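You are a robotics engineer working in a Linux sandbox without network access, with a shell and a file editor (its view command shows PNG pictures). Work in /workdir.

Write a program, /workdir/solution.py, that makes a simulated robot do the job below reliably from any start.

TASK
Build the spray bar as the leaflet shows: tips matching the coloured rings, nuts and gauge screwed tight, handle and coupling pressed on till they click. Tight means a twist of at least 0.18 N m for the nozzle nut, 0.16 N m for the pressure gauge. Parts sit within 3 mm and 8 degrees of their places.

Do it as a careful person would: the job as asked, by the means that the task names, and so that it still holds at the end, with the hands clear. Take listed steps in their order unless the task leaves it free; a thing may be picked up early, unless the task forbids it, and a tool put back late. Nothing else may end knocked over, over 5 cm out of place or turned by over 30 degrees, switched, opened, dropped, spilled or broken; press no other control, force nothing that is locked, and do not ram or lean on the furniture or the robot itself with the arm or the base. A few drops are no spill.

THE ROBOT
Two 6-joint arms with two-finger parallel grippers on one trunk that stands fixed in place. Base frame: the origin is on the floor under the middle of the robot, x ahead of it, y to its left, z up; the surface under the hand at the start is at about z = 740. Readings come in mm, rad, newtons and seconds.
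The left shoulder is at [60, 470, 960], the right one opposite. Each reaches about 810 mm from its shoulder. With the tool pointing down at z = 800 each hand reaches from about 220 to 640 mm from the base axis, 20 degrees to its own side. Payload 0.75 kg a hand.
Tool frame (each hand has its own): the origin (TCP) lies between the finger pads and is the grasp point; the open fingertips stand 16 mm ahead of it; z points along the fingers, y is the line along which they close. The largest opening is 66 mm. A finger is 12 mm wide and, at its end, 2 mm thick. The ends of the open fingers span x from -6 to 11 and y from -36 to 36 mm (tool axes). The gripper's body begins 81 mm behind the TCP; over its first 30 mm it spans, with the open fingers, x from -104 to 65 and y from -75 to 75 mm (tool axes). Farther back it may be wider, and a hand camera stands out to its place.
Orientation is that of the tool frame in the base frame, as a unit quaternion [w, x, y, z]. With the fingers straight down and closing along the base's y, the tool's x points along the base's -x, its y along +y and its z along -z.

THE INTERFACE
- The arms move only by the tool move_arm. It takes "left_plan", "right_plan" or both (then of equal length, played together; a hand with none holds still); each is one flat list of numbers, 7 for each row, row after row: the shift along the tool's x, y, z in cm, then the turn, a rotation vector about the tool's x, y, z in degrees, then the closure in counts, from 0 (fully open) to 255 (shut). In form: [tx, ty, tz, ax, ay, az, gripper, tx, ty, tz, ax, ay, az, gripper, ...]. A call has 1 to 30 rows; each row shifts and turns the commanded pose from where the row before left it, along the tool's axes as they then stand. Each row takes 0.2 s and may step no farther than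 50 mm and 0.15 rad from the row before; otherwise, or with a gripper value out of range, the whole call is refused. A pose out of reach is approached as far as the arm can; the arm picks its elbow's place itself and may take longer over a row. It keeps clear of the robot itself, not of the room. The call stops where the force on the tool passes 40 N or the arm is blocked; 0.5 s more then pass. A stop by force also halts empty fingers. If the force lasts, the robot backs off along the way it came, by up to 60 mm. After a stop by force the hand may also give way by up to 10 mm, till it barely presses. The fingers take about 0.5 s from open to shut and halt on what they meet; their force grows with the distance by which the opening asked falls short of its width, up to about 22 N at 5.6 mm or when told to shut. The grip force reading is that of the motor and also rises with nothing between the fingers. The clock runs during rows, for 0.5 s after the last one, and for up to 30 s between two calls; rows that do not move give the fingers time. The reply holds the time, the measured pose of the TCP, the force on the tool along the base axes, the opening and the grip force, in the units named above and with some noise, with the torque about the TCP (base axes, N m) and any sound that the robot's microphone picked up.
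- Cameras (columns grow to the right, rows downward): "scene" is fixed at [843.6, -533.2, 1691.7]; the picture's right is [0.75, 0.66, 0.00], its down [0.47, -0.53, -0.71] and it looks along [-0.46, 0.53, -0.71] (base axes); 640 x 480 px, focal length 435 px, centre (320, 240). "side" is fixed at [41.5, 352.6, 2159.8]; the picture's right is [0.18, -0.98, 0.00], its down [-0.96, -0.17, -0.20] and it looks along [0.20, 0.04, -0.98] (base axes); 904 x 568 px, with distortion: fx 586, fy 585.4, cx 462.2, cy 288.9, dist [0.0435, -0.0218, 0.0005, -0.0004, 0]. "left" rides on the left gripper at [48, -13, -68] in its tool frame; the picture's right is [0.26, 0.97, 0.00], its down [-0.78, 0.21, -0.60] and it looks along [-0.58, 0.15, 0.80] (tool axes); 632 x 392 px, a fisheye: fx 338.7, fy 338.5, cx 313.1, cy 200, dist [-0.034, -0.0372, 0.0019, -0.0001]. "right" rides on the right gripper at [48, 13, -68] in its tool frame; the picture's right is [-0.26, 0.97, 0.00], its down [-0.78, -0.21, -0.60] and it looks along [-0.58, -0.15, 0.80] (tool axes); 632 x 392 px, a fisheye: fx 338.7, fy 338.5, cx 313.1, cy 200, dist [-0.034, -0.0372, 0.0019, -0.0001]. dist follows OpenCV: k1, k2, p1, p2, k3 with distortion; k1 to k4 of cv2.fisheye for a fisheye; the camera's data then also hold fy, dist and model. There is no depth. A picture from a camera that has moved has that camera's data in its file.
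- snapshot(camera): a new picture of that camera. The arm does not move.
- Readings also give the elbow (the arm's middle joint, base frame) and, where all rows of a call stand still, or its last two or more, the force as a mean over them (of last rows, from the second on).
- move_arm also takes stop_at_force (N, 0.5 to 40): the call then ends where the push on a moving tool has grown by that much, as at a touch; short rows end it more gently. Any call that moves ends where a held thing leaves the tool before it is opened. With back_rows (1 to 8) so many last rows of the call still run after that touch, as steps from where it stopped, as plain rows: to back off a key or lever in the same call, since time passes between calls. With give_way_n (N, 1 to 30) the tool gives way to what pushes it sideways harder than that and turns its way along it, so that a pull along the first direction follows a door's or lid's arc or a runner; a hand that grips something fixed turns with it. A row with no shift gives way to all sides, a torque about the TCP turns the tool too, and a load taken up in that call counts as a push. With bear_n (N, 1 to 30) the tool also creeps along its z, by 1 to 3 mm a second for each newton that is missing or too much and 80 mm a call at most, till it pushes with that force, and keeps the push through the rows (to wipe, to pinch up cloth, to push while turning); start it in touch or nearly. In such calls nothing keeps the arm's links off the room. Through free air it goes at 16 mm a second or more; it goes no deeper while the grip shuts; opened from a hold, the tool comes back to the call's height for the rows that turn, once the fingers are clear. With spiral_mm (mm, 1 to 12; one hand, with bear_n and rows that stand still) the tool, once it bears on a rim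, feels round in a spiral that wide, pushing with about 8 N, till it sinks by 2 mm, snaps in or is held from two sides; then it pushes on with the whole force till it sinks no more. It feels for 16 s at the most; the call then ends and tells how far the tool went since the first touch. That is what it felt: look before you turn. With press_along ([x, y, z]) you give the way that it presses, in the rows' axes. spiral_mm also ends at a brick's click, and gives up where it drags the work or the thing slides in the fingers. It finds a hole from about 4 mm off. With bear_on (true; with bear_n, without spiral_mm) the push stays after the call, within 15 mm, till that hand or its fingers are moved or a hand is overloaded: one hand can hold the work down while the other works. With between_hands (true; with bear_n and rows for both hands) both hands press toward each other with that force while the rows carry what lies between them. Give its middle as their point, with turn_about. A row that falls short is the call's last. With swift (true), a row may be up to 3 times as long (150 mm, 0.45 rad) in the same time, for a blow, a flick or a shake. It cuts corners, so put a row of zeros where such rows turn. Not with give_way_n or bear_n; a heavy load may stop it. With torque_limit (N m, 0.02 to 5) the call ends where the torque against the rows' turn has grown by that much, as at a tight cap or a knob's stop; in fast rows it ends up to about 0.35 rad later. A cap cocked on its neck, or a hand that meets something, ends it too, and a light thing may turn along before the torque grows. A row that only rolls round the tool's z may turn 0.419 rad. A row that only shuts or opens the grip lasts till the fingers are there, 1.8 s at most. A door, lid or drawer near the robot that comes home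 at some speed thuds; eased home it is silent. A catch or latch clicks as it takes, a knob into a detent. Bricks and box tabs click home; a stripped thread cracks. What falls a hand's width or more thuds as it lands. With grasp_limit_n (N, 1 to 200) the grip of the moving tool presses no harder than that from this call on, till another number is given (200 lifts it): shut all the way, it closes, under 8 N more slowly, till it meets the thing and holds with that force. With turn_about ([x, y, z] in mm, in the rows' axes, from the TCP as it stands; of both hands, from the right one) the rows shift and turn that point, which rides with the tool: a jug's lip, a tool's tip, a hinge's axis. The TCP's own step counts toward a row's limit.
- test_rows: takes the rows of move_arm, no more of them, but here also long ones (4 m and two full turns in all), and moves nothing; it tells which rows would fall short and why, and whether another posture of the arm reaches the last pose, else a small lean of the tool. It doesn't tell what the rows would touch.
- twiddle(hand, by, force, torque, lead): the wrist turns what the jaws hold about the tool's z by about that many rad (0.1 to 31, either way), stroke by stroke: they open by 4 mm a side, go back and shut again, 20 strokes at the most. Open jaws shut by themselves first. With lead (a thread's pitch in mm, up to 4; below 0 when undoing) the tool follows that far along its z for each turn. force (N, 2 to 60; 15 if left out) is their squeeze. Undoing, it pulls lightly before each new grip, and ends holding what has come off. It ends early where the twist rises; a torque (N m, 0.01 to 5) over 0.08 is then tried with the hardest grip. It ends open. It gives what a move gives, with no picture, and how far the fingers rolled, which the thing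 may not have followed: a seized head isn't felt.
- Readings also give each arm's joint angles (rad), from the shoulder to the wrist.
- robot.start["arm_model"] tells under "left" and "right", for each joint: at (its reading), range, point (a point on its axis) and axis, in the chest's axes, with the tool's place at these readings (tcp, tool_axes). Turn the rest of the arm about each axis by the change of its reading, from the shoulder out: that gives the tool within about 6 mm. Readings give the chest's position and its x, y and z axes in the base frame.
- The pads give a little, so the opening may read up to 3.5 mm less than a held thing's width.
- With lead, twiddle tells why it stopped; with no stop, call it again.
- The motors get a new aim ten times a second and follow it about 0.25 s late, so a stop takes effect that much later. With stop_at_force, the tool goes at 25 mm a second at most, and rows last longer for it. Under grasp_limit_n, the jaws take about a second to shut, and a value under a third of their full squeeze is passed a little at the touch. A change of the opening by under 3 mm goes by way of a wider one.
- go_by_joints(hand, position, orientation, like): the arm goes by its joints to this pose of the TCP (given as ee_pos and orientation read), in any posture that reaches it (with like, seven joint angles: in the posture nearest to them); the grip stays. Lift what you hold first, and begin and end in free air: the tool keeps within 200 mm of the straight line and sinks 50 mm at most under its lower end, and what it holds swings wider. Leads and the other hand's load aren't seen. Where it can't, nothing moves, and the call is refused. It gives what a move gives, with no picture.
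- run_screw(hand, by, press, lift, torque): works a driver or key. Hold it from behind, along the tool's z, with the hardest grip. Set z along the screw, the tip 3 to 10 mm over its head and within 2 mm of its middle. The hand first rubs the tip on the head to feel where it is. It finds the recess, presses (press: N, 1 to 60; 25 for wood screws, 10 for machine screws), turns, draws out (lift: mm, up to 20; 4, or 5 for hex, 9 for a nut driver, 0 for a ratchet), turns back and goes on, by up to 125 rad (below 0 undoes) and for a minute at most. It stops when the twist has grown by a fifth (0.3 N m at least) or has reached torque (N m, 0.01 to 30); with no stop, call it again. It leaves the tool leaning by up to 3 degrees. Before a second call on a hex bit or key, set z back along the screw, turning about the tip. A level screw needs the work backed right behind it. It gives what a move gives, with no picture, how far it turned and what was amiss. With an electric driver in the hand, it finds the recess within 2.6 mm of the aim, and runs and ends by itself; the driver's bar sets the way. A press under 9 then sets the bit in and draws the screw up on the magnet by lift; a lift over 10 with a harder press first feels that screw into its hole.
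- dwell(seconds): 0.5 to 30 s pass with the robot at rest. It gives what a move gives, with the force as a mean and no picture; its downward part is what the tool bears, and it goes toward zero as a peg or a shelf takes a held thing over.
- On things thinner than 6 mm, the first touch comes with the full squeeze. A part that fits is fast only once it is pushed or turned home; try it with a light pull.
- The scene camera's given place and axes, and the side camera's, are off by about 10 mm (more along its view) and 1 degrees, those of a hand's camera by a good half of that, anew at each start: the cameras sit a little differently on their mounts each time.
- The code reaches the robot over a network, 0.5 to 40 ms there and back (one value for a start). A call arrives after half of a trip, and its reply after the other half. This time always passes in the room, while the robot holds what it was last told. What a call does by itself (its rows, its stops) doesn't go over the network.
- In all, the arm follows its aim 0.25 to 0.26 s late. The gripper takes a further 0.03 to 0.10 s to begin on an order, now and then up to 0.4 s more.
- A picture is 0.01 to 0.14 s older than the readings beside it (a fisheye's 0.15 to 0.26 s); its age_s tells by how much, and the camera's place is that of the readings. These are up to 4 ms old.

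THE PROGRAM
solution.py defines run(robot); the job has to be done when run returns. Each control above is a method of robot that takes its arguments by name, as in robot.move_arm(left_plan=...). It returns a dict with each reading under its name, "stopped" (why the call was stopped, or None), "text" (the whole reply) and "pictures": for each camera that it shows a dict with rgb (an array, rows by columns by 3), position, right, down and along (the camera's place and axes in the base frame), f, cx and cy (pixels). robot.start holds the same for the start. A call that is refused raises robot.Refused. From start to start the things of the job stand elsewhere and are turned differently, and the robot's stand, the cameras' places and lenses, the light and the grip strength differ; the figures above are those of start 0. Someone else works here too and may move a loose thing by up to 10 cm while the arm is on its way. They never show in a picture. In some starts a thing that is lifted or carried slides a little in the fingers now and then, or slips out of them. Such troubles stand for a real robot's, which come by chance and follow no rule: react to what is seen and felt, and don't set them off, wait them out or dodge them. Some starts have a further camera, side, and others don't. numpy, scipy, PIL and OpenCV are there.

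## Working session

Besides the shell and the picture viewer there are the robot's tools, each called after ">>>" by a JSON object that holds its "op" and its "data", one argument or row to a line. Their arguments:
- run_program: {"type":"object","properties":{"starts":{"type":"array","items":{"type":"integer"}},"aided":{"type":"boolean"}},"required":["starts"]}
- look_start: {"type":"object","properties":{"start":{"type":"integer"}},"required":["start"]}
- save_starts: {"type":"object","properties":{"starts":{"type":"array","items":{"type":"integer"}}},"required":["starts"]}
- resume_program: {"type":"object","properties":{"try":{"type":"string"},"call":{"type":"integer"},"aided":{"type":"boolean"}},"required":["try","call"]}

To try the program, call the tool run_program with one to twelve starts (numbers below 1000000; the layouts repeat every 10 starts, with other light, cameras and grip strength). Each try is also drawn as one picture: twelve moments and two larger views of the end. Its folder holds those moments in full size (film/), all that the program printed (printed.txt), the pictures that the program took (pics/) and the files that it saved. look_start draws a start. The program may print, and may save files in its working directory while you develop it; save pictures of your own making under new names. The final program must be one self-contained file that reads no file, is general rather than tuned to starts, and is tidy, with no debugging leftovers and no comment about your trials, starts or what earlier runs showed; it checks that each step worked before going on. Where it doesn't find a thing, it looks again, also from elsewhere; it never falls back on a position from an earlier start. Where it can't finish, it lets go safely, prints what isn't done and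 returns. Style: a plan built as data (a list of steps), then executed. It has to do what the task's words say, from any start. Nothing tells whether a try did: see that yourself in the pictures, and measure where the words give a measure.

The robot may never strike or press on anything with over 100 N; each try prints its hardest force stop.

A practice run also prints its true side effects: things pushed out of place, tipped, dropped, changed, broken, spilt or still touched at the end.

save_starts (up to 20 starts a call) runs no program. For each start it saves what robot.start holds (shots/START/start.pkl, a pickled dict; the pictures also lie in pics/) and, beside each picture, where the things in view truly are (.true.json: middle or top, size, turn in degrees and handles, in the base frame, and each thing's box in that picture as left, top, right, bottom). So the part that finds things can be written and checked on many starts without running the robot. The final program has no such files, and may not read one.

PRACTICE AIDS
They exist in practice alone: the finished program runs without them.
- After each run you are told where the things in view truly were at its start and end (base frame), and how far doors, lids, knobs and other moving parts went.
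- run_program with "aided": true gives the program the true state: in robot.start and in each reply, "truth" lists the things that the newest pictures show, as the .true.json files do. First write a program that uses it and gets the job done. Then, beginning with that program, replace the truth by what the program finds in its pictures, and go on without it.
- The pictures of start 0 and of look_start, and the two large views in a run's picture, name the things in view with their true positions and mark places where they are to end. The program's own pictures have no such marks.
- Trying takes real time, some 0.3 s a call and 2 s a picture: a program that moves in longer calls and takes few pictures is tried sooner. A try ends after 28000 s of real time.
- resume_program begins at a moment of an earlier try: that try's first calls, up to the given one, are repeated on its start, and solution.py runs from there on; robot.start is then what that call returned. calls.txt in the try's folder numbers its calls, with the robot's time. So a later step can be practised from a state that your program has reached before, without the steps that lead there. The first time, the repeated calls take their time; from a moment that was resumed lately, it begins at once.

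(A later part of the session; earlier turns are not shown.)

```bash
cd /workdir && cat src/g_arm.py src/h_finding.py src/i_room.py
```

```text
# ---------------------------------------------------------------- moving one arm

@dataclass(eq=False)
class Load:
    kind: Kind
    frame: np.ndarray       # in the tool's frame
    grip: Grip
    felt_at: np.ndarray | None = None   # where the fingers last had it

    @property
    def width(self):
        return self.grip.width


class Arm:
    """Drives a soft arm in the board's frame, taking up the slack that friction leaves in each joint."""

    SLACK = np.array([2.5, 15.0, 9.0, 3.0, 3.5, 3.0]) / 1000     # half of each joint's dead band
    PUSHING = np.array([0.0, -1.0, 1.0, 0.0, -1.0, 1.0])       # the joints' ways while screwing something down
    SAG = np.array([0.0, -20.0, 2.0, 0.0, 0.0, 0.0]) / 1000

    def __init__(self, robot, side):
        self.robot, self.side = robot, side
        self.chain = Chain(robot.start, side)
        self.model = self.load = self.last_view = None
        self.intent, self.failures = None, []   # the tool's frames at which it is to work, and at which that failed
        self.closure, self.parked, self.heard = 0.0, False, ""
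        self._read(robot.start)
        self._forget_aim(np.zeros(6))

    @property
    def tool(self):
        return self.model.tool(self.angles)

    @property
    def cargo(self):
        return [(self.load.kind.shape, self.tool @ self.load.frame)] if self.load else []

    @property
    def twist(self):
        """The torque with which the wrist turns what it holds, clockwise from above."""
        return -self.chain.forward(self.angles)[:3, 2] @ self.reply[self.side + "_torque"]

    @property
    def bears(self):
        """Whether something pushes the hand up harder than the joints' friction explains."""
        return self.reply[self.side + "_force"][2] > 7

    def _read(self, reply):
        self.reply = reply
        self.angles = self.chain.read(reply, self.side)
        self.opening = reply[self.side + "_width"]
        self.heard += "".join(row for row in reply["text"].splitlines() if row.startswith("heard"))

    def _forget_aim(self, way):
        self.way = way
        self.aim = self.angles - self._lag(self.angles, way)

    def _lag(self, angles, way):
        """How far joints that last moved this way come to rest from their aim."""
        load = np.ones_like(angles)
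        load[..., 1] = self.chain.loads(angles)[..., 0].clip(0.3)
        return (self.SAG - way * self.SLACK) * load

    def look(self):
        picture = self.robot.snapshot(camera=self.side)["pictures"][self.side]
        self.last_view = View(picture, self.angles, self.opening)
        return self.last_view

    def given_mount(self):
        """The camera's frame on the hand as the robot states it."""
        start = self.robot.start
        picture = start["pictures"][self.side]
        axes = nearest_rotation(np.transpose([picture["right"], picture["down"], picture["along"]]))
        return inv(self.chain.forward(self.chain.read(start, self.side))) @ pose(axes, picture["position"])

    def send(self, aims, rest=0, **options):
        """Plays one row for each of the aims, and some still ones. Returns why it stopped, or None."""
        frames = self.chain.forward(np.array([self.aim, *aims] + [aims[-1]] * rest))
        steps = gap(inv(frames[:-1]) @ frames[1:], np.eye(4))
        rows = np.column_stack([steps[:, :3] / 10, np.degrees(steps[:, 3:]), np.full(len(steps), self.closure)])
        for chunk in np.array_split(rows, -(-len(rows) // 30)):
            self._read(self.robot.move_arm(**{self.side + "_plan": chunk.round(5).ravel().tolist()}, **options))
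            if self.reply["stopped"] or "out of reach" in self.reply["text"]:
                self._forget_aim(np.zeros(6))
                return self.reply["stopped"] or "out of reach"
        self.aim = aims[-1]
        return None

    def follow(self, path, pace=1.0, rest=0, gain=1.0, way=None, **options):
        """Goes through a dense list of angles and slows down at its end; pace 1 is about 220 mm a second."""
        path = np.vstack([self.angles, path])
        moves = np.diff(path, axis=0)
        moving = np.ptp(path, axis=0) > 6e-4
        ways = [np.sign(moves[np.argmax(np.abs(moves) > 2e-5, 0), range(6)])]
        for move in moves:
            ways.append(np.where(np.abs(move) > 2e-5, np.sign(move), ways[-1]))
        if way is not None:
            ways, moving = [way] * len(path), True
        aims = np.where(moving, path - self._lag(path, np.array(ways)), self.aim)
        frames = self.chain.forward(aims)
        steps = gap(frames[1:], frames[:-1])
        length = np.r_[0, np.cumsum(np.maximum(norm(steps[:, :3], axis=1) / 46, norm(steps[:, 3:], axis=1) / 0.138))]
        shares = np.r_[[0.5] * (pace > 1), np.ones(int(length[-1] / pace + 0.2)), 0.6, 0.25]
        times = np.r_[0, np.cumsum(shares)] / shares.sum() * length[-1]
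        rows = np.column_stack([np.interp(times, length, aim) for aim in aims.T])
        stopped = self.send(rows, rest, **options)
        if not stopped:
            self.way = np.where(moving, ways[-1], self.way)
            self.aim = self.aim + gain * moving * (self.angles - self._lag(self.angles, self.way) - self.aim)
        return stopped

    def straight(self, start, goal):
        step = gap(goal, start)
        return self.model.angles(line(start, goal, 2 + int(norm(step[:3]) / 4 + norm(step[3:]) / 0.03)))

    def glide(self, goal, **options):
        return self.follow(self.straight(self.tool, goal), **options)

    def swing_to(self, goal):
        """Goes to the tool's frame as the robot reads it, by the shortest way of the joints."""
        return self.follow(np.linspace(self.angles, self.chain.inverse(goal), 60)[1:], rest=1)

    def above(self, goal, height, point=PAD):
        """The tool's frame at a height on its way down to a goal.

        On that way the hand slowly tilts about the point. So shoulder and elbow keep moving one way, and their
        friction shifts the hand by a steady amount.
        """
        centre = apply(goal, point)
        axis = np.cross(unit((centre - self.model.shoulder) * (1, 1, 0)), Z)
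        return raised(turned_about(centre, spin(axis, 0.0027 * np.clip(height, -8, 35))) @ goal, height)

    def miss(self, goal, point=PAD):
        """How far a point on the tool is from where it would be with the tool at the goal."""
        return apply(self.tool, point) - apply(goal, point)

    def open_to(self, width):
        self.closure = float(np.clip(255 * (1 - width / 66), 0, 255))

    def close(self, force=200):
        self.open_to(0)
        return self.send([self.aim], grasp_limit_n=force)

    def feel_in(self):
        """Bears down lightly and feels round in a small spiral till the load sinks."""
        self.send([self.aim], rest=2, bear_n=5, spiral_mm=4, press_along=(-self.tool[2, :3]).tolist())
        self._forget_aim(np.zeros(6))

    def release(self, width):
        """Stops pushing, then opens."""
        self.load = None
        self.follow([self.angles], way=np.zeros(6), gain=0)
        self.open_to(width)
        return self.send([self.aim + 1e-4], rest=2)
# ---------------------------------------------------------------- finding the loose parts and the easel

BENCH_X, BENCH_Y = (-264, 330), (-540, 620)


def toned(colours, tone):
    """How strongly colours have a tone: above 0 they may have it, and 1 more stands for a clear difference."""
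    hue, saturation, value = np.moveaxis(cv2.cvtColor(colours, cv2.COLOR_RGB2HSV), -1, 0)
    vividness = saturation * value / (value + 30)
    if tone == "white":
        return 3.0 * np.log((value * (1 - saturation) + 30) / 80)
    if tone == "dark":
        return -2.5 * np.log((value + 30) / 200) - 8 * np.maximum(vividness - 0.15, 0)
    return 4.0 * vividness * np.exp(-(wrap(hue - tone, 360) / (12 if tone < 90 else 25)) ** 2 / 2)


def oddness(colours, size):
    """How much colours differ from what prevails around them, from 0 to 2."""
    ground = cv2.medianBlur(np.uint8(colours), int(2.5 * size) | 1)
    return 2 * np.tanh(norm(np.sqrt(colours + 20) - np.sqrt(ground + np.float32(20)), axis=2) / 3)


def tinge(view, kind, frame, others):
    """The share of a part's visible surface that has its tone; 1 if too little of it shows to tell."""
    points = apply(frame, kind.shape.points)
    points = points[view.shows(points, others + [(kind.shape, frame)], 0.5)]
    return np.mean(toned(sample(view.image, view.pixels(points[None])), kind.tone) > 0.4) if len(points) > 20 else 1.0


def patches(view, kinds, others, elusive=None):
    """Where the bench shows a patch of a kind's tone and size: (kind, pixel), the strongest first.

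    For the elusive kind any odd patch of its size counts: on a bright ground a white part is no brighter.
    """
    grid = plane(BENCH_X, BENCH_Y, 12, 2.0)
    pixels = view.pixels(grid)
    colours = sample(view.image, pixels)
    free = np.float32(sample(view.free, pixels, cv2.INTER_NEAREST) * (norm(grid - view.eye, axis=2) < 560))
    circle = np.exp(2j * np.pi * np.arange(16) / 16)
    found = []
    cues = [(kind, toned(colours, kind.tone)) for kind in kinds]
    for kind, cue in cues + [(kind, oddness(colours, kind.size)) for kind in kinds if kind is elusive]:
        share, tone = (cv2.GaussianBlur(layer, (0, 0), kind.size / 4) for layer in (free, free * cue))
        tone = np.where(share > 0.3, tone / (share + 1e-6), np.float32(-99))
        cells = np.argwhere((tone == cv2.dilate(tone, np.ones((int(kind.size) | 1,) * 2))) & (share > 0.7)
                            & (grid[..., 0] > BENCH_X[0] + 10))
        around = (cells @ [1j, 1])[:, None] + circle * (0.9 * kind.size + 2)
        around = sample(tone, np.stack([around.real, around.imag], -1), cv2.INTER_NEAREST, cv2.BORDER_REPLICATE)
        around = np.sort(np.where(around > -99, around, 99), 1)
        strength = tone[tuple(cells.T)] - around[np.arange(len(cells)), np.sum(around < 99, 1) * 2 // 3]
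        cells, strength = tuple(cells[strength > 0.5].T), strength[strength > 0.5]
        clear = view.shows(view.at_height(pixels[cells], -5), others, -3.0)
        found += [(value, kind, pixel) for value, pixel in zip(strength[clear], pixels[cells][clear])]
    return [patch[1:] for patch in sorted(found, key=lambda patch: -patch[0])]


def grounds(place, radius):
    """The levels that the bench has within a radius of the place."""
    return set(floor(place + radius * np.array([X + Y, X - Y, -X - Y, Y - X])))


def rest_priors(kind, frame, spread):
    """How well the frame of a part is known if it rests flat and, at the mat's edge, if it leans on that."""
    standing = abs(frame[2, 2]) > 0.99
    tilt, turn = 0.5 if standing else 3, 1 if standing and kind.round else 10
    priors = [trust((spread, spread, 0.7), (tilt, tilt, turn))]
    if len(grounds(frame[:3, 3], 18)) > 1 and (kind.base > 8 or not standing):
        priors.append(trust((spread, spread, 4), (12, 12, turn)))
    return priors


def grounded(view, shape, frame):
    """The frame moved along the line of sight till the shape touches the bench."""
    points, way = apply(frame, shape.edges[:, :3]), frame[:3, 3] - view.eye
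    levels = np.minimum(floor(points + 2 * (X + Y)), floor(points - 2 * (X + Y)))
    return shift(way * np.max(levels - points[:, 2]) / way[2]) @ frame


def filled(view, shape, frame):
    """The share of the shape's silhouette that differs in colour from what lies around it."""
    eye = apply(inv(frame), view.eye)
    outline = view.pixels(apply(frame, shape.outline(eye)[:, :3]))
    border = 0.2 * np.ptp(outline, axis=0).max()
    pixels = np.stack(np.meshgrid(*np.linspace(outline.min(0) - border, outline.max(0) + border, 26).T), -1)
    inside = shape.covers(eye, apply(inv(frame), view.eye + 900 * view.rays(pixels.reshape(-1, 2))), 0.0)
    inside = np.uint8(inside.reshape(26, 26))
    near, far = (cv2.dilate(inside, np.ones((size, size))) for size in (3, 7))
    free = sample(view.free, pixels, cv2.INTER_NEAREST) > 0
    colours = np.sqrt(sample(view.image, pixels) + 20)
    within, around = colours[free & (inside > 0)], colours[free & (far > near)]
    if min(len(within), len(around)) < 10:
        return 0.0
    return np.mean(np.tanh(np.quantile(norm(within[:, None] - around, axis=2), 0.15, axis=1) / 1.5) ** 2)


def rate_part(view, kind, start, expected, priors, others, doubt=0.4):
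    """Fits a part; the score also counts how likely its posture is and, by the doubt, how well it is filled."""
    fits = [fit_edges([(view, kind.shape)], start, prior, (4, 3, 2, 1.5), others, expected) for prior in priors]
    for leaning in fits[1:]:
        leaning.score *= 0.9
        leaning.frame = grounded(view, kind.shape, leaning.frame)
    fit = max(fits, key=lambda fit: fit.score)
    if fit.count:
        fit.score *= (filled(view, kind.shape, fit.frame) ** doubt * min(1, 1.2 * fit.seen)
                      * np.interp(fit.frame[2, 2], (-1, 0.5, 1), (0.75, 0.88, 1)))
    return fit


def recognise(view, kind, pixel, others):
    """The fit of a part of this kind that shows at the pixel, standing or else lying."""
    best = Fit(np.eye(4))
    for tilts, tries in (((0,), 4), (kind.rests, 6)):
        starts = []
        for tilt, ground in itertools.product(tilts, (0, TABLE)):
            count = 16 if tilt % 180 else 1 if kind.round else 8
            height = kind.resting(tilt)[2, 3]
            place = view.at_height(pixel, ground + height) - Z * height
            if ground in grounds(place, 0.5 * kind.size):
                for frame in kind.resting(tilt, np.arange(count) * np.pi / 8, place):
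                    priors = rest_priors(kind, frame, 0.45 * kind.size)
                    draws, seeds = (300, 3) if count == 1 else (60, 1)
                    frames, scores = scan(view, kind.shape, frame, priors[-1], draws, seeds=seeds)
                    starts += [(score, start, frame, priors) for score, start in zip(scores, frames)]
        for start in sorted(starts, key=lambda start: -start[0])[:tries]:
            best = max(best, rate_part(view, kind, *start[1:], others), key=lambda fit: fit.score)
        if best.score > 0.66:
            break
    return best


def find_perched(view, kind, bar, y, tops, others):
    """The fit of a part that has come to rest askew on its seat, at one of the heights, or on the bar beside it."""
    headings, prior = np.arange(12) * np.pi / 6, trust((5, 5, 3), 10)
    frames = [kind.resting(tilt, headings, (0, y, top - 3)) for tilt in (10, 40, 70, 100, 135, 170) for top in tops]
    frames += [kind.resting(tilt, headings, (0, y + side, BAR_TOP)) for tilt in (0, *kind.rests) for side in (-35, 35)]
    starts = []
    for frame in bar @ np.concatenate(frames):
        (start,), (score,) = scan(view, kind.shape, frame, prior, 150, seeds=1)
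        core = view.pixels(apply(start, kind.size / 3 * DRAWS[None, :30, :3]))
        starts.append((score * np.mean(toned(sample(view.image, core), kind.tone) > 0.4), start, frame))
    fits = [rate_part(view, kind, start, frame, [prior], others)
            for score, start, frame in sorted(starts, key=lambda start: -start[0])[:12] if score > 0.2]
    return max(fits, key=lambda fit: fit.score, default=Fit(bar))


def find_parts(view, kinds, others, known=(), elusive=None):
    """The parts that a view shows on the bench, as pairs of kind and fit; known pairs of kind and frame come first."""
    places = [(kind, view.pixels(frame[:3, 3]), norm(frame[:3, 3] - view.eye) < 200) for kind, frame in known]
    found = [(kind, rate_part(view, kind, frame, frame, rest_priors(kind, frame, 4), others, 0.1 if near else 0.4))
             for (kind, frame), (_, _, near) in zip(known, places)]

    def hidden(pixel, parts):
        return not view.shows(view.at_height([pixel], -5), [(kind.shape, fit.frame) for kind, fit in parts], -1.5)[0]

    for kind, pixel, near in places + [(*patch, False) for patch in patches(view, kinds, others, elusive)[:30]]:
        if near or not hidden(pixel, [pair for pair in found if pair[1].score > 0.6]):
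            found.append((kind, recognise(view, kind, pixel, others)))
    parts = []
    for kind, fit in sorted(found, key=lambda pair: -pair[1].score * pair[0].size ** 0.3):
        if fit.score > 0.3 and not hidden(view.pixels(fit.frame[:3, 3]), parts):
            parts.append((kind, fit))
    return parts


def find_easel(views):
    """The frame of the leaflet's easel, from where the bright sheet borders on the table."""
    edges = EASEL.edges[::2]
    inward = 5 * np.cross(SHEET[:3, 0], edges[:, 3:])
    places = plane((125, 290), (-180, 180), 0, 5.0).reshape(-1, 3)
    frames = pose(spin(Z, np.radians(np.arange(-20, 21, 2.0)))[:, None], places).reshape(-1, 4, 4)
    scores = np.zeros(len(frames))
    for view, part in itertools.product(views, np.array_split(np.arange(len(frames)), 8)):
        paper = np.log(view.image.min(2) + 20) - 2 * np.ptp(view.image, axis=2) / (view.image.max(2) + 20)
        inside, outside = (view.pixels(apply(frames[part], edges[:, :3] + side * inward)) for side in (1, -1))
        free = sample(view.free, inside, cv2.INTER_NEAREST) * sample(view.free, outside, cv2.INTER_NEAREST)
        scores[part] += np.sum(free * np.clip(sample(paper, inside) - sample(paper, outside), -1, 1), 1)
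    return fit_edges([(view, EASEL) for view in views], frames[scores.argmax()], trust((5, 5, 0.3), (0.3, 0.3, 2)),
                     (6, 4, 3, 2))
# ---------------------------------------------------------------- room for the hand

@functools.cache
def finger_points(opening):
    points = []
    for hull in FINGER_HULLS:
        shares = np.linspace(0, 1, 9)[:, None, None, None]
        between = (hull[:, None] + shares * (hull - hull[:, None])).reshape(-1, 3)
        points.append(between[np.unique((between / (6, 9, 7)).round(), axis=0, return_index=True)[1]])
    points = np.vstack(points + FINGER_HULLS) + Y * opening / 2
    return np.vstack([points, points * (1, -1, 1)])


class Room:
    """Height maps of what stands on the bench, grown by several margins."""

    CORNER, STEP, CELLS = np.array([-480.0, -760.0]), 2.0, (520, 800)
    MARGINS = (2, 5, 9, 15, 24)
    PRICES = np.array([np.inf, 4.0, 1.2, 0.4, 0.1, 0.0])     # by how many of the margins are kept
    BODY = HAND.skin(15.0)

    def __init__(self, bodies, seat=None):
        """What is stacked at the seat, if one is given, does not count."""
        heights = np.full(self.CELLS, -99, np.float32)
        for shape, frame in bodies:
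            points = apply(frame, shape.points)
            if seat is not None:
                points = points[(flat_distance(points, seat) > 27) | (points[:, 2] < RING_TOP + 1)]
            np.maximum.at(heights, self._cells(points), points[:, 2])
        self.maps = [cv2.dilate(heights, cv2.getStructuringElement(cv2.MORPH_ELLIPSE, (margin + 1 | 1,) * 2))
                     + 0.6 * margin for margin in self.MARGINS]

    def _cells(self, points):
        cells = np.int32((points[..., :2] - self.CORNER) / self.STEP + 0.5)
        return cells[..., 0].clip(0, self.CELLS[0] - 1), cells[..., 1].clip(0, self.CELLS[1] - 1)

    def free(self, points):
        """How far each point is from the nearest thing."""
        return self.STEP * cv2.distanceTransform(np.uint8(self.maps[0] < -50), cv2.DIST_L2, 5)[self._cells(points)]

    def kept(self, frames, points, above):
        """How many of the margins the points keep in each frame; none unless so far above the bench."""
        points = apply(np.float32(frames), np.float32(points))
        cells = self._cells(points)
        going = np.flatnonzero(np.all(points[..., 2] > floor(points) + above, 1))
        kept = np.zeros(len(frames), int)
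        for heights in self.maps:
            going = going[np.all(points[going, :, 2] > heights[cells[0][going], cells[1][going]], 1)]
            kept[going] += 1
        return kept

    def price(self, tools, opening):
        """What it costs in room to have the hand at these frames with its fingers this far apart."""
        price = self.PRICES[self.kept(tools, finger_points(opening), 0.0)]
        fits = np.isfinite(price)
        price[fits] += self.PRICES[np.maximum(self.kept(tools[fits], self.BODY, 5.0) - 1, 0)] - self.PRICES[-2]
        return price
```

```bash
cd /workdir && cat src/j_bench.py src/k_planning.py
```

```text
# ---------------------------------------------------------------- what is known of the bench

@dataclass(eq=False)
class Part:
    kind: Kind
    frame: np.ndarray
    belief: float = 0.0     # the running mean of its scores in the views that should show it
    merit: float = 0.0      # how good the sighting was that its frame comes from
    fresh: bool = False     # whether the latest view showed it

    @property
    def place(self):
        return self.frame[:3, 3]

    @property
    def body(self):
        return self.kind.shape, self.frame


def nearness(eye, points):
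    """How surely a camera makes out a part at this distance."""
    return np.interp(norm(points - eye, axis=-1), (170, 300, 480, 560), (0.85, 0.55, 0.35, 0))


def levelled(frame):
    """The frame's shift along the mat and its turn about the vertical."""
    return pose(spin(Z, np.arctan2(frame[1, 0], frame[0, 0])), frame[:3, 3] * (1, 1, 0))


class Bench:
    """The bar, the easel and the loose parts in the board's frame, kept up to date from the pictures."""

    CELLS = plane((-230, 320), (-500, 600), 10, 30).reshape(-1, 3)

    def __init__(self):
        self.bar, self.easel, self.base = np.eye(4), None, None
        self.built = BAR                    # the bar with what has been put on it
        self.loose = []
        self.wanted, self.elusive = list(KINDS), None
        self.unseen, self.hunch = np.ones(len(self.CELLS)), 0.0
        self.ring_votes = np.zeros((len(NOZZLES), len(TIPS)))

    def fixtures(self):
        level = np.eye(4)
        return [(BOARD, level), (LABEL, level), (SHIRTS, level), (STAND, self.base), (EASEL, self.easel),
                (self.built, self.bar)]

    def parts(self, kind=None, belief=0.2):
        return [part for part in self.loose if part.belief > belief and kind in (None, part.kind)]

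    def bodies(self, without=None):
        """All that stands on the bench, save for what is at the given place."""
        return self.fixtures() + [part.body for part in self.parts(belief=0.15)
                                  if without is None or flat_distance(part.place, without) > 14]

    def follow_bar(self, view, held):
        """The bar's frame as a view shows it; keeps up with the bar if it has slid."""
        others = self.fixtures()[:-1] + held
        fit = locate(view, self.built, self.bar, trust((3, 3, 0.5), (0.15, 0.15, 0.6)), others, 0, 0)
        if fit.score < 0.4 and fit.seen > 0.15:
            moved = locate(view, self.built, self.bar, trust((30, 30, 0.5), (0.15, 0.15, 5)), others, 4000, 1)
            if moved.score > 0.5 and moved.count > 80:
                fit = moved
        if fit.score < 0.35 or fit.count < 40:
            return self.bar
        self.bar = levelled(fit.frame)
        return fit.frame

    def read_rings(self, view, held):
        for votes, y in zip(self.ring_votes, NOZZLES):
            points = apply(self.bar, rim(14.3, RING_TOP + 0.3).at(0, y).edges[:, :3])
            points = points[view.shows(points, self.bodies() + held, 0.0)]
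            if len(points) > 5:
                colours = sample(view.image, view.pixels(points[None]))
                votes += [np.sum(np.tanh(toned(colours, tip.tone)) * nearness(view.eye, points)) for tip in TIPS]

    def ring_tips(self):
        """The kind of tip that each ring asks for; None where its colour isn't clear yet."""
        return [TIPS[votes.argmax()] if votes.max() > 2 + 2 * np.median(votes) else None for votes in self.ring_votes]

    def _clarity(self, view, part, held):
        points = apply(part.frame, part.kind.shape.outline(apply(inv(part.frame), view.eye))[:, :3])
        if not view.shows(points).any():
            return 0.0
        return np.mean(view.shows(points, self.bodies(part.place) + held, 1.5)) ** 3 * nearness(view.eye, part.place)

    def take_stock(self, view, held):
        """Brings the list of loose parts in line with what a view shows."""
        weights = {part: self._clarity(view, part, held) for part in self.loose}
        known = [(part.kind, part.frame) for part in self.parts() if weights[part] > 0.15]
        scores, new = {}, []
        for kind, fit in find_parts(view, self.wanted, self.fixtures() + held, known, self.elusive):
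            twins = [part for part in self.loose if part.kind is kind and part not in scores]
            part = min(twins, key=lambda part: flat_distance(part.place, fit.frame[:3, 3]), default=None)
            if part is None or flat_distance(part.place, fit.frame[:3, 3]) > 18:
                part = Part(kind, fit.frame)
                self.loose.append(part)
                new.append(part)
            scores[part] = fit.score
            weights[part] = max(self._clarity(view, Part(kind, fit.frame), held), 0.2)
            if weights[part] * fit.score > 0.7 * part.merit:
                part.frame, part.merit = fit.frame, weights[part] * fit.score
        for part, weight in weights.items():
            part.belief += weight * (scores.get(part, 0.0) - part.belief)
            part.fresh = part in scores
        self.loose = self.parts(belief=0.08)
        shown = 0.7 * view.shows(self.CELLS, self.bodies() + held) + 0.3 * view.shows(self.CELLS)
        self.unseen *= 1 - shown * nearness(view.eye, self.CELLS)
        for part in new:
            self.unseen += 4 * (part.belief < 0.3) * self._around(part.place, 22)

    def _around(self, place, reach):
        return np.exp(-(flat_distance(self.CELLS, place) / reach) ** 2 / 2)

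    def suspect(self, place, reach):
        """Makes the surroundings of a place the first to be searched."""
        self.hunch = self._around(place, reach)
        self.unseen = 0.15 + self.unseen / 2 + 2 * self.hunch

    def look_harder(self, kind):
        """Begins the search anew, with an eye for anything odd that may be a part of this kind."""
        self.elusive = kind
        self.unseen = 0.4 + self.hunch + np.zeros(len(self.CELLS))
# ---------------------------------------------------------------- choosing grasps, routes and ways

LEANS = np.radians(np.arange(-175, 181, 5))
RELAY = 4.0     # the cost of setting a part down on its way


def opening_for(width):
    return np.minimum(np.round(width) + 14, 66)


@functools.cache
def grasps(kind):
    """The tool's frames in a part's frame, one for each grip and lean, with their grips and widths."""
    pairs = [(grip, lean) for grip in kind.grips for lean in LEANS
             if grip.leans[0] - 1 < abs(np.degrees(lean)) < grip.leans[1] + 1]
    frames = [pose(spin(Z, grip.turn) @ spin(Y, lean) @ DOWN, Z * (grip.height + grip.rise * abs(np.sin(lean))))
              @ shift(Z * grip.beyond - PAD) for grip, lean in pairs]
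    return np.array(frames), [grip for grip, _ in pairs], np.array([grip.width for grip, _ in pairs])


def obliqueness(eye):
    """How well the tilt of a part shows from a place in its frame: 0 along its axis, 1 from well to one side."""
    return np.interp(angle_between(eye, Z), (0.25, 0.49), (0, 1))


def likenesses(kind, frame, count=24):
    """Frames in which a part looks the same as in the given one."""
    if kind.round:
        axis = frame[:3, 2]
        frame = pose(spin(Z, np.arctan2(axis[1], axis[0])) @ spin(Y, angle_between(axis, Z)), frame[:3, 3])
    return frame @ pose(spin(Z, np.linspace(0, 2 * np.pi, count if kind.round else 2, endpoint=False)))


def hand_costs(arm, room, tools, widths, fuss=1.0):
    """What it costs an arm to come straight down to each of the tool's frames; infinity where it can't."""
    lean, cant = angle_between(tools[..., :3, 2], -Z), np.abs(tools[..., 2, 1])
    costs = np.where((lean < 1.1) & (cant < 0.45), fuss * (lean / 0.6) ** 2 + (cant / 0.2) ** 2, np.inf)
    live = np.isfinite(costs)
    if live.any():
        angles, above = (arm.model.angles(shift(Z * height) @ tools[live]) for height in (0, 50))
        slack = np.minimum(angles - arm.chain.low, arm.chain.high - angles)
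        strain = (3 * np.maximum(0.2 - slack, 0).sum(1) + 8 * np.maximum(0.8 - angles[:, 2], 0) ** 2
                  + 0.2 * angles[:, 3] ** 2)
        costs[live] += np.where(arm.chain.allows(angles) & arm.chain.allows(above), strain, np.inf)
    for failure in arm.failures:
        near = norm(tools[..., :3, 3] - failure[:3, 3], axis=-1) < 25
        costs += 1.5 * near * (norm(tools[..., :3, :3] - failure[:3, :3], axis=(-1, -2)) < 0.8)
    for width in np.unique(widths):
        live = np.isfinite(costs) & (widths == width)
        costs[live] += room.price(tools[live], opening_for(width))
    return costs


def cheapest(arm, tools, costs):
    """The index of the best of the tool's frames, counting how far the wrist has to turn for it."""
    live = np.isfinite(costs)
    if not live.any():
        return None
    total = np.full(costs.shape, np.inf)
    total[live] = costs[live] + 0.15 * np.abs(arm.model.angles(tools[live]) - arm.angles)[:, 3:].sum(1)
    return np.unravel_index(total.argmin(), total.shape)


def free_spots(arms, room, shared, count):
    """Places on the mat with room around them; shared ones lie where both arms reach."""
    grid = plane(MAT[::2, 0] + (25, -25), MAT[::2, 1] + (40, -40), 0, 5.0).reshape(-1, 3)
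    spans = np.array([flat_distance(grid, arm.model.shoulder) for arm in arms])
    free = room.free(grid)
    merit = np.minimum(free, 50 if shared else 130) - 0.25 * np.abs(spans.max(0) if shared else spans.min(0)).clip(550)
    merit[free < 27] = -np.inf
    spots = []
    while len(spots) < count and np.isfinite(merit.max()):
        spots.append(grid[merit.argmax()])
        merit[flat_distance(grid, spots[-1]) < (40 if shared else 90)] = -np.inf
    return spots


def pick_costs(arm, bodies, part):
    """The tool's frames in which the part can be taken, by turn and grasp, and their costs."""
    frames, grips, widths = grasps(part.kind)
    tools = likenesses(part.kind, part.frame, 48)[:, None] @ frames
    room = Room(bodies, part.place if part.place[2] > BAR_TOP else None)
    return tools, hand_costs(arm, room, tools, widths) + [0 if grip.firm else 2.5 for grip in grips]


def trouble_to_pick(arms, bodies, part):
    return min(pick_costs(arm, bodies, part)[1].min() for arm in arms)


@dataclass(eq=False)
class Goal:
    frames: np.ndarray      # the part's frames, any of which will do
    rest: float = 0.0       # the cost of what is left from there
    seat: bool = False


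class Route:
    """The cheapest way to bring one of some like parts to a seat: straight, or set down once or twice between.

    With aside, its first leg ends on the mat in any case.
    """

    def __init__(self, arms, bench, parts, seat, aside=False):
        self.arms, self.bench, self.kind, self.seat = arms, bench, parts[0].kind, seat
        self.grasps, self.grips, self.widths = grasps(self.kind)
        self.goals, self.onward = [], {arm: np.full(len(self.widths), np.inf) for arm in arms}
        self.first_leg = dict(self.onward)
        room = Room(bench.bodies(), seat[:3, 3])
        picks = {(part, arm): pick_costs(arm, bench.bodies(part.place), part)[1].min(0) + 10 * max(0.4 - part.belief, 0)
                 for part in parts for arm in arms}
        for relays, goals in enumerate(self._stages(room)):
            for goal, arm in itertools.product(goals, arms):
                costs = self._put_costs(arm, room, goal).min(0)
                self.onward[arm] = np.minimum(self.onward[arm], costs)
                if not (aside and goal.seat):
                    self.first_leg[arm] = np.minimum(self.first_leg[arm], costs)
            self.goals += [goal for goal in goals if not (aside and goal.seat)]
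            costs = {pair: np.min(cost + self.first_leg[pair[1]]) for pair, cost in picks.items()}
            self.part, self.arm = min(costs, key=costs.get)
            self.cost = costs[self.part, self.arm]
            if self.cost < (relays + 1) * (RELAY + 1) or np.isinf(min(map(np.min, picks.values()))):
                break

    def _stages(self, room):
        """The seat; then spots to stand the part on; then spots to stand it askew or lay it down."""
        kind = self.kind
        yield [Goal(likenesses(kind, self.seat), seat=True)]
        headings, upright = [0.0] if kind.round else np.arange(4) * np.pi / 4, []
        for shared, count in ((True, 6), (False, 4)):
            spots = free_spots(self.arms, room, shared, count)
            goals = self._relays(room, [kind.resting(0, heading, spot) for spot in spots for heading in headings])
            upright += goals
            yield goals
        lift = kind.resting(10)[2, 3] - kind.foot
        askew = [Goal(raised(goal.frames, lift) @ pose(spin(Y, tilt)), goal.rest + 2)
                 for goal in upright for tilt in np.radians((-10, 10))]
        side = min(kind.rests, key=lambda tilt: abs(tilt - 90))
        yield askew + self._relays(room, [kind.resting(side, h * np.pi / 4, spot) for spot in spots for h in range(8)])

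    def _relays(self, room, frames):
        goals = []
        for frame in frames:
            goal = Goal(likenesses(self.kind, frame))
            goal.rest = RELAY + min(np.min(self._put_costs(arm, room, goal) + self.onward[arm]) for arm in self.arms)
            if np.isfinite(goal.rest):
                goals.append(goal)
        return goals

    def _put_costs(self, arm, room, goal):
        costs = goal.rest + hand_costs(arm, room, goal.frames[:, None] @ self.grasps, self.widths, 1 + goal.seat)
        if goal.seat:
            blind = 1 - obliqueness((self.grasps @ arm.model.mount)[:, :3, 3])
            costs += np.where([grip.firm for grip in self.grips], blind * self.kind.foot / 18, np.inf)
        return costs

    def pick(self, part):
        """How the chosen arm is to take a part: the tool's frame and the load that it then has; or None."""
        tools, costs = pick_costs(self.arm, self.bench.bodies(part.place), part)
        costs += self.first_leg[self.arm]
        best = cheapest(self.arm, tools, np.where(costs < self.cost + RELAY, costs, np.inf))
        return best and (tools[best], Load(self.kind, inv(self.grasps[best[1]]), self.grips[best[1]]))


def best_put(arm, room, goals):
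    """The best of the goals for the arm's load as it is held, and the part's frame there; or None."""
    goals = [goal for goal in goals if arm.load.grip.firm or not goal.seat]
    if not goals:
        return None
    back = inv(arm.load.frame)
    owners = [goal for goal in goals for _ in goal.frames]
    frames = np.concatenate([goal.frames for goal in goals])
    costs = np.concatenate([goal.rest + hand_costs(arm, room, goal.frames @ back, arm.load.width, 1 + goal.seat)
                            for goal in goals])
    costs[[not goal.seat for goal in owners] & (room.free(frames[:, :3, 3]) < 25)] = np.inf
    best = cheapest(arm, frames @ back, costs)
    return best and (owners[best[0]], frames[best])


def resting_goals(arms, room, kind):
    """Every way to leave a part on the mat: best standing, else askew or lying, at worst from just above it."""
    spots = free_spots(arms, room, True, 4) + free_spots(arms, room, False, 8)
    headings, turns = np.arange(12) * np.pi / 6, pose(spin(Z, np.array([[0], [np.pi]])))
    ways = {tilt: np.reshape([kind.resting(tilt, headings, spot) @ turns for spot in spots], (-1, 4, 4))
            for tilt in (0, 9, 17, *kind.rests)}
    return [Goal(raised(ways[tilt], drop), min(tilt / 5, 7) + drop / 2) for tilt in ways for drop in (0, 4, 8)]


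def best_stroke(arms, room, kind, seat):
    """The arm that turns a seated part best, the tool's frame where its strokes begin, and their angle."""
    step = np.radians(5)
    frames, widths = (values[np.flatnonzero(np.abs(LEANS) < 0.75)] for values in grasps(kind)[::2])
    tools = (seat @ pose(spin(Z, -step * np.arange(72))))[:, None] @ frames
    best = (np.inf, None, None, 0.0)
    for arm in arms:
        costs = hand_costs(arm, room, tools, widths)
        worst = costs
        for count in range(1, 65):
            worst = np.maximum(worst, np.roll(costs, -count, 0))
            start = np.unravel_index(worst.argmin(), worst.shape)
            best = min(best, (worst[start] + 5 / (count * step), arm, tools[start], count * step), key=lambda o: o[0])
    return best[1:]


def way_to(arm, room, goal, cargo):
    """A smooth path of angles to the goal that stays well above things, the cargo's points included."""
    ends = np.array([arm.tool, goal])
    first, last = arm.angles, arm.model.angles(goal)
    share = np.linspace(0, 1, 61)[:, None]
    blend = np.hstack([math.comb(5, k) * share ** k * (1 - share) ** (5 - k) for k in range(6)])
    points = np.vstack([finger_points(66)[::3], finger_points(0)[::3], cargo])
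    best = (np.inf, None)
    for height, back in itertools.product((0, 125, 165, 215, 290), (0, 70, 150)):
        raised = ends.copy()
        raised[:, 2, 3] = np.maximum(raised[:, 2, 3], height)
        drawn = shift(-X * back) @ raised
        knots = arm.model.angles(np.array([raised[0], drawn[0], drawn[1], raised[1]]))
        knots[:, 5] = first[5], first[5], last[5], last[5]
        path = blend @ np.vstack([first, knots.clip(arm.chain.low, arm.chain.high), last])
        tools = arm.model.tool(path)
        steps = gap(tools[1:], tools[:-1])
        lower = shift(-Z * 8) @ tools[1:]
        kept = np.minimum(room.kept(lower, points, 50), room.kept(lower, Room.BODY[::2], 50))
        across = norm(steps[:, :2], axis=1) + 60 * norm(steps[:, 3:], axis=1)
        cost = norm(steps[:, :3], axis=1).sum() + np.array([200, 40, 20, 10, 4, 0])[kept] @ across
        best = min(best, (cost, path), key=lambda option: option[0])
    return best[1]


def best_viewpoint(arms, bench, dice):
    """The arm and the tool's frame from which most of what is still unseen would show."""
    room, best = Room(bench.bodies()), (-np.inf, None, None)
    for arm in arms:
        count = 900
        turns = spin(Z, dice.uniform(-2.6, 2.6, count)) @ spin(Y, dice.uniform(-0.35, 0.25, count)) @ DOWN
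        tools = pose(turns, dice.uniform((-290, -520, 130), (110, 560, 270), (count, 3)))
        angles = arm.model.angles(tools)
        fit = arm.chain.allows(angles) & (room.kept(shift(-Z * 20) @ tools, Room.BODY, 0) == len(Room.MARGINS))
        fit &= room.kept(shift(-Z * 20) @ tools, finger_points(66), 0) == len(Room.MARGINS)
        tools, angles = tools[fit], angles[fit]
        cameras = arm.model.camera(angles)
        pixels = arm.last_view.pixels(apply(inv(cameras), bench.CELLS), np.eye(4))
        gains = (sample(arm.last_view.free, pixels, cv2.INTER_NEAREST) * bench.unseen
                 * nearness(cameras[:, None, :3, 3], bench.CELLS))
        effort = 8 + np.abs(angles - arm.angles) @ (3, 2, 1, 0.5, 0.5, 1) + 3 * arm.parked
        for index in np.argsort(-gains.sum(1) / effort)[:60]:
            hidden = np.any([shape.covers(apply(inv(frame), cameras[index, :3, 3]), apply(inv(frame), bench.CELLS))
                             for shape, frame in bench.fixtures()[2:]], 0)
            best = max(best, (gains[index] @ ~hidden / effort[index], arm, tools[index]), key=lambda option: option[0])
    return best[1:]
```

```bash
cd /workdir && cat src/l_hands.py
```

```text
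# ---------------------------------------------------------------- what the hands can do

class Trouble(Exception):
    """Something did not go as it should."""


def upright(place, yaw=0.0, lean=0.0):
    """A tool that points down, turned and leaning by so many degrees."""
    return pose(spin(Z, np.radians(yaw)) @ spin(Y, -np.radians(lean)) @ DOWN, place)


class Hands:
    """Looking, going places, taking parts and leaving them."""

    # x, y to the arm's own side, z, yaw to its own side, lean, opening: all well above the bench
    LOOKOUTS = [(240, 155, 1000, 0, -8, 52), (410, 185, 930, -90, 0, 36), (475, 175, 1010, -10, 12, 66),
                (300, 260, 940, 0, 0, 46), (400, 330, 960, -60, 0, 60), (330, 170, 930, -40, 0, 40)]

    def __init__(self, robot):
        self.robot = robot
        self.arms = [Arm(robot, "right"), Arm(robot, "left")]
        self.bench = Bench()
        self.dice = np.random.default_rng(0)

    @staticmethod
    def _side(arm):
        return np.sign(arm.chain.shoulder[1])

    def _home(self, arm):
        return upright((330, 430 * self._side(arm), 990))

    def calibrate(self, arm):
        """Learns how the camera sits and where the arm stands. Returns the views that show the board."""
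        side, views = self._side(arm), []
        for x, y, z, yaw, lean, opening in self.LOOKOUTS:
            arm.open_to(opening)
            self.check(arm, arm.swing_to(upright((x, side * y - 45, z), side * yaw, lean)))
            views.append(arm.look())
            if len(views) >= 3:
                mount, score = find_mount(views, arm.given_mount())
                arm.model = Calibration(arm.chain, mount)
                for view in views:
                    view.mask_fingers(mount)
                placed = [view for view in views if arm.model.place(view, BOARD + BAR)]
                if score > 0.4 and len(placed) >= 3:
                    return placed
        raise Trouble(f"the {arm.side} camera does not make out the mat")

    def get_bearings(self):
        views = []
        for arm in self.arms:
            views += self.calibrate(arm)
            if arm is not self.arms[-1]:
                self.check(arm, arm.swing_to(self._home(arm)))
                arm.parked = True
        self.bench.easel, self.bench.base = find_easel(views).frame, self.arms[0].model.base
        for view in views:
            self.bench.follow_bar(view, [])
            self.bench.take_stock(view, [])
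            self.bench.read_rings(view, [])

    def look(self, arm, stock=True):
        """Takes a picture and learns from it. Returns the view and the bar's frame as it shows there."""
        bench, view = self.bench, arm.look()
        view.mask_fingers(arm.model.mount)
        arm.model.place(view, BOARD, bench.bodies()[1:] + arm.cargo)
        if arm.load:
            self._study_load(arm, view)
        bar = bench.follow_bar(view, arm.cargo)
        if stock:
            bench.take_stock(view, arm.cargo)
        return view, bar

    @staticmethod
    def _study_load(arm, view):
        """Finds how the part sits in the fingers, where it may have slid or tipped."""
        (shape, frame), axes = arm.cargo[0], arm.tool[:3, :3]
        tilt = 0.5 + 1.5 * obliqueness(apply(inv(frame), view.eye))
        fit = fit_edges([(view, shape)], frame, trust((1.2, 0.3, 0.7), (0.7, tilt, 1.5), axes), (8, 6, 4, 3, 2, 1.5))
        play = (1.5, 3 * tilt ** 2, 3) if arm.load.grip.firm else 18
        slid = locate(view, shape, frame, trust((3, 0.3, 4), play, axes), count=3000, enough=1)
        fit = slid if slid.score > fit.score + 0.08 else fit
        if fit.score > 0.3:
            arm.load.frame = inv(arm.tool) @ fit.frame

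    def search(self, found, views):
        """Looks from one new place after another till the test is met, so many times at most."""
        for _ in range(views):
            if found():
                break
            arm, tool = best_viewpoint(self.arms, self.bench, self.dice)
            self.travel(arm, tool, 66)
            self.bench.read_rings(self.look(arm)[0], [])
        return found()

    def check(self, arm, stopped):
        """Makes sure that a move went through and that what was held is still held."""
        if arm.load:
            load, place = arm.load, arm.tool[:3, 3]
            if arm.opening < 0.5 * load.width:
                arm.load = None
                self.bench.suspect((place + load.felt_at) / 2, 80 + flat_distance(place, load.felt_at) / 3)
                raise Trouble(f"the {load.kind.name} slipped out of the fingers")
            load.felt_at = place
        if stopped:
            raise Trouble(f"the {arm.side} arm was stopped: {stopped}")

    def glide(self, arm, goal, **options):
        self.check(arm, arm.glide(goal, **options))

    def travel(self, arm, goal, opening=None, rest=1):
        for other in self.arms:
            if other is not arm:
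                self.park(other)
        arm.parked = False
        self._go(arm, goal, opening, rest)

    def park(self, arm):
        if not arm.parked:
            self._go(arm, arm.model.tool(arm.chain.inverse(self._home(arm))), None, 0)
            arm.parked = True

    def _go(self, arm, goal, opening, rest):
        if opening:
            arm.open_to(opening)
        cargo = apply(arm.load.frame, arm.load.kind.shape.points[::5]) if arm.load else np.zeros((0, 3))
        self.check(arm, arm.follow(way_to(arm, Room(self.bench.bodies()), goal, cargo), 1.5, rest, swift=True))

    def rise(self, arm, height, rest=0):
        self.glide(arm, raised(arm.tool, height), pace=0.4, rest=rest)

    def come_down(self, arm, goal, tolerance, height=0, point=PAD):
        """Lowers the hand to a height over the goal, taking aim on the way; comes again while it lands too far off."""
        start, middle, end = (arm.above(goal, height + more, point) for more in (30, 11, 0))
        for _ in range(4):
            self.glide(arm, start, pace=0.6)
            self.glide(arm, middle, pace=0.2)
            self.glide(arm, end, pace=0.15, gain=0)
            if norm(arm.miss(end, point) * (1, 1, 0.8)) < tolerance:
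                break

    def sink(self, arm, goal, height, spare, point=PAD, extras=(0, 3, 6)):
        """Lowers the hand till it is near a height over the goal or bears on something. Returns the height left."""
        for extra in extras:
            self.glide(arm, arm.above(goal, height - extra, point), pace=0.12, gain=0)
            left = arm.miss(goal, point)[2] - height
            if left < spare or arm.bears:
                break
        return left

    def fetch(self, route):
        """Goes to the route's part, looks at it closely, and takes it."""
        arm, part, bench = route.arm, route.part, self.bench
        tool, load = route.pick(part)
        for _ in range(3):
            arm.intent = tool
            back = -tool[:3, 2] if tool[2, 0] < 0 else Z        # so that the part stays in the camera's view
            hover = shift(back / max(back[2], 0.7) * (55 + max(30 - part.place[2], 0))) @ tool
            self.travel(arm, hover, opening_for(load.width))
            part.merit /= 2
            self.look(arm)
            choice = part in bench.parts(belief=0.22) and part.fresh and route.pick(part)
            if not choice:
                bench.suspect(part.place, 80)
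                raise Trouble(f"the {part.kind.name} is not as it was seen before")
            change, (tool, load) = gap(choice[0], tool), choice
            if norm(change[:2]) < 20 and norm(change[3:]) < 0.45:
                break
        arm.open_to(opening_for(load.width))
        self.glide(arm, raised(tool, 50), pace=0.7)
        self.come_down(arm, tool, 2.2)
        for force in (8, 200):      # gently at first: a part that is caught by an edge would be shot away
            if norm(arm.miss(tool)) < 7:
                self.check(arm, arm.close(force))
            if not load.grip.holds(arm.opening):
                arm.release(opening_for(max(arm.opening, load.width)))
                part.belief, part.merit = 0.6 * part.belief, 0.0
                raise Trouble(f"the fingers did not close on the {part.kind.name} as they should")
        bench.loose.remove(part)
        off = tool[:3, :3].T @ arm.miss(tool) * (1, 0, 1)
        arm.load = Load(load.kind, shift(-off) @ load.frame, load.grip, tool[:3, 3])
        self.rise(arm, 40)

    def hover_with_load(self, arm, goals, seat_place=None, height=45):
        """Carries the load over the best of the goals, or else over a free spot, and looks.

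        Returns the goal, the part's frame there, and the bar's frame.
        """
        for attempt in range(5):
            room = Room(self.bench.bodies(), seat_place)
            choice = best_put(arm, room, goals) or best_put(arm, room, resting_goals(self.arms, room, arm.load.kind))
            if not choice:
                break
            goal, frame = choice
            arm.intent = frame @ inv(arm.load.frame)
            hover = raised(arm.intent, height if goal.seat else 45)
            change = gap(hover, arm.tool)
            if attempt and norm(change[:2]) < 15 and norm(change[3:]) < 0.3:
                return goal, frame, bar
            self.travel(arm, hover, rest=2)
            bar = self.look(arm, stock=not goal.seat)[1]
        raise Trouble(f"there is no way to put the {arm.load.kind.name} down as it is held")

    def set_down(self, arm, frame):
        """Lowers the load till it touches the mat, and lets go."""
        load = arm.load
        tool = frame @ inv(load.frame)
        self.glide(arm, arm.above(tool, 30), pace=0.6)
        self.glide(arm, arm.above(tool, 11), pace=0.3)
        if self.sink(arm, tool, -1, 2) > 7:
            raise Trouble(f"the {load.kind.name} does not get down to the mat")
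        frame = arm.tool @ load.frame
        if frame[2, 2] > 0.9:
            frame = load.kind.resting(0, np.arctan2(frame[1, 0], frame[0, 0]), frame[:3, 3] * (1, 1, 0))
        self.bench.loose.append(Part(load.kind, frame, 0.7))
        self.check(arm, arm.release(opening_for(load.width)))
        self.rise(arm, 40)

    def free_hands(self):
        """Draws back from whatever was going on, and leaves a part that is still held on the mat."""
        for arm in self.arms:
            if arm.intent is not None and not arm.parked:
                arm.failures.append(arm.intent)
            if arm.model and not arm.parked and arm.tool[2, 3] < 140:
                if not arm.load and arm.closure > 250 and arm.opening > 5:
                    arm.release(opening_for(arm.opening))
                self.rise(arm, 45)
            if arm.load:
                self.set_down(arm, self.hover_with_load(arm, [])[1])

    def withdraw(self):
        """Leaves both hands empty and well above the bench."""
        self.free_hands()
        if self.bench.easel is not None:
            for arm in self.arms:
                self.park(arm)
```

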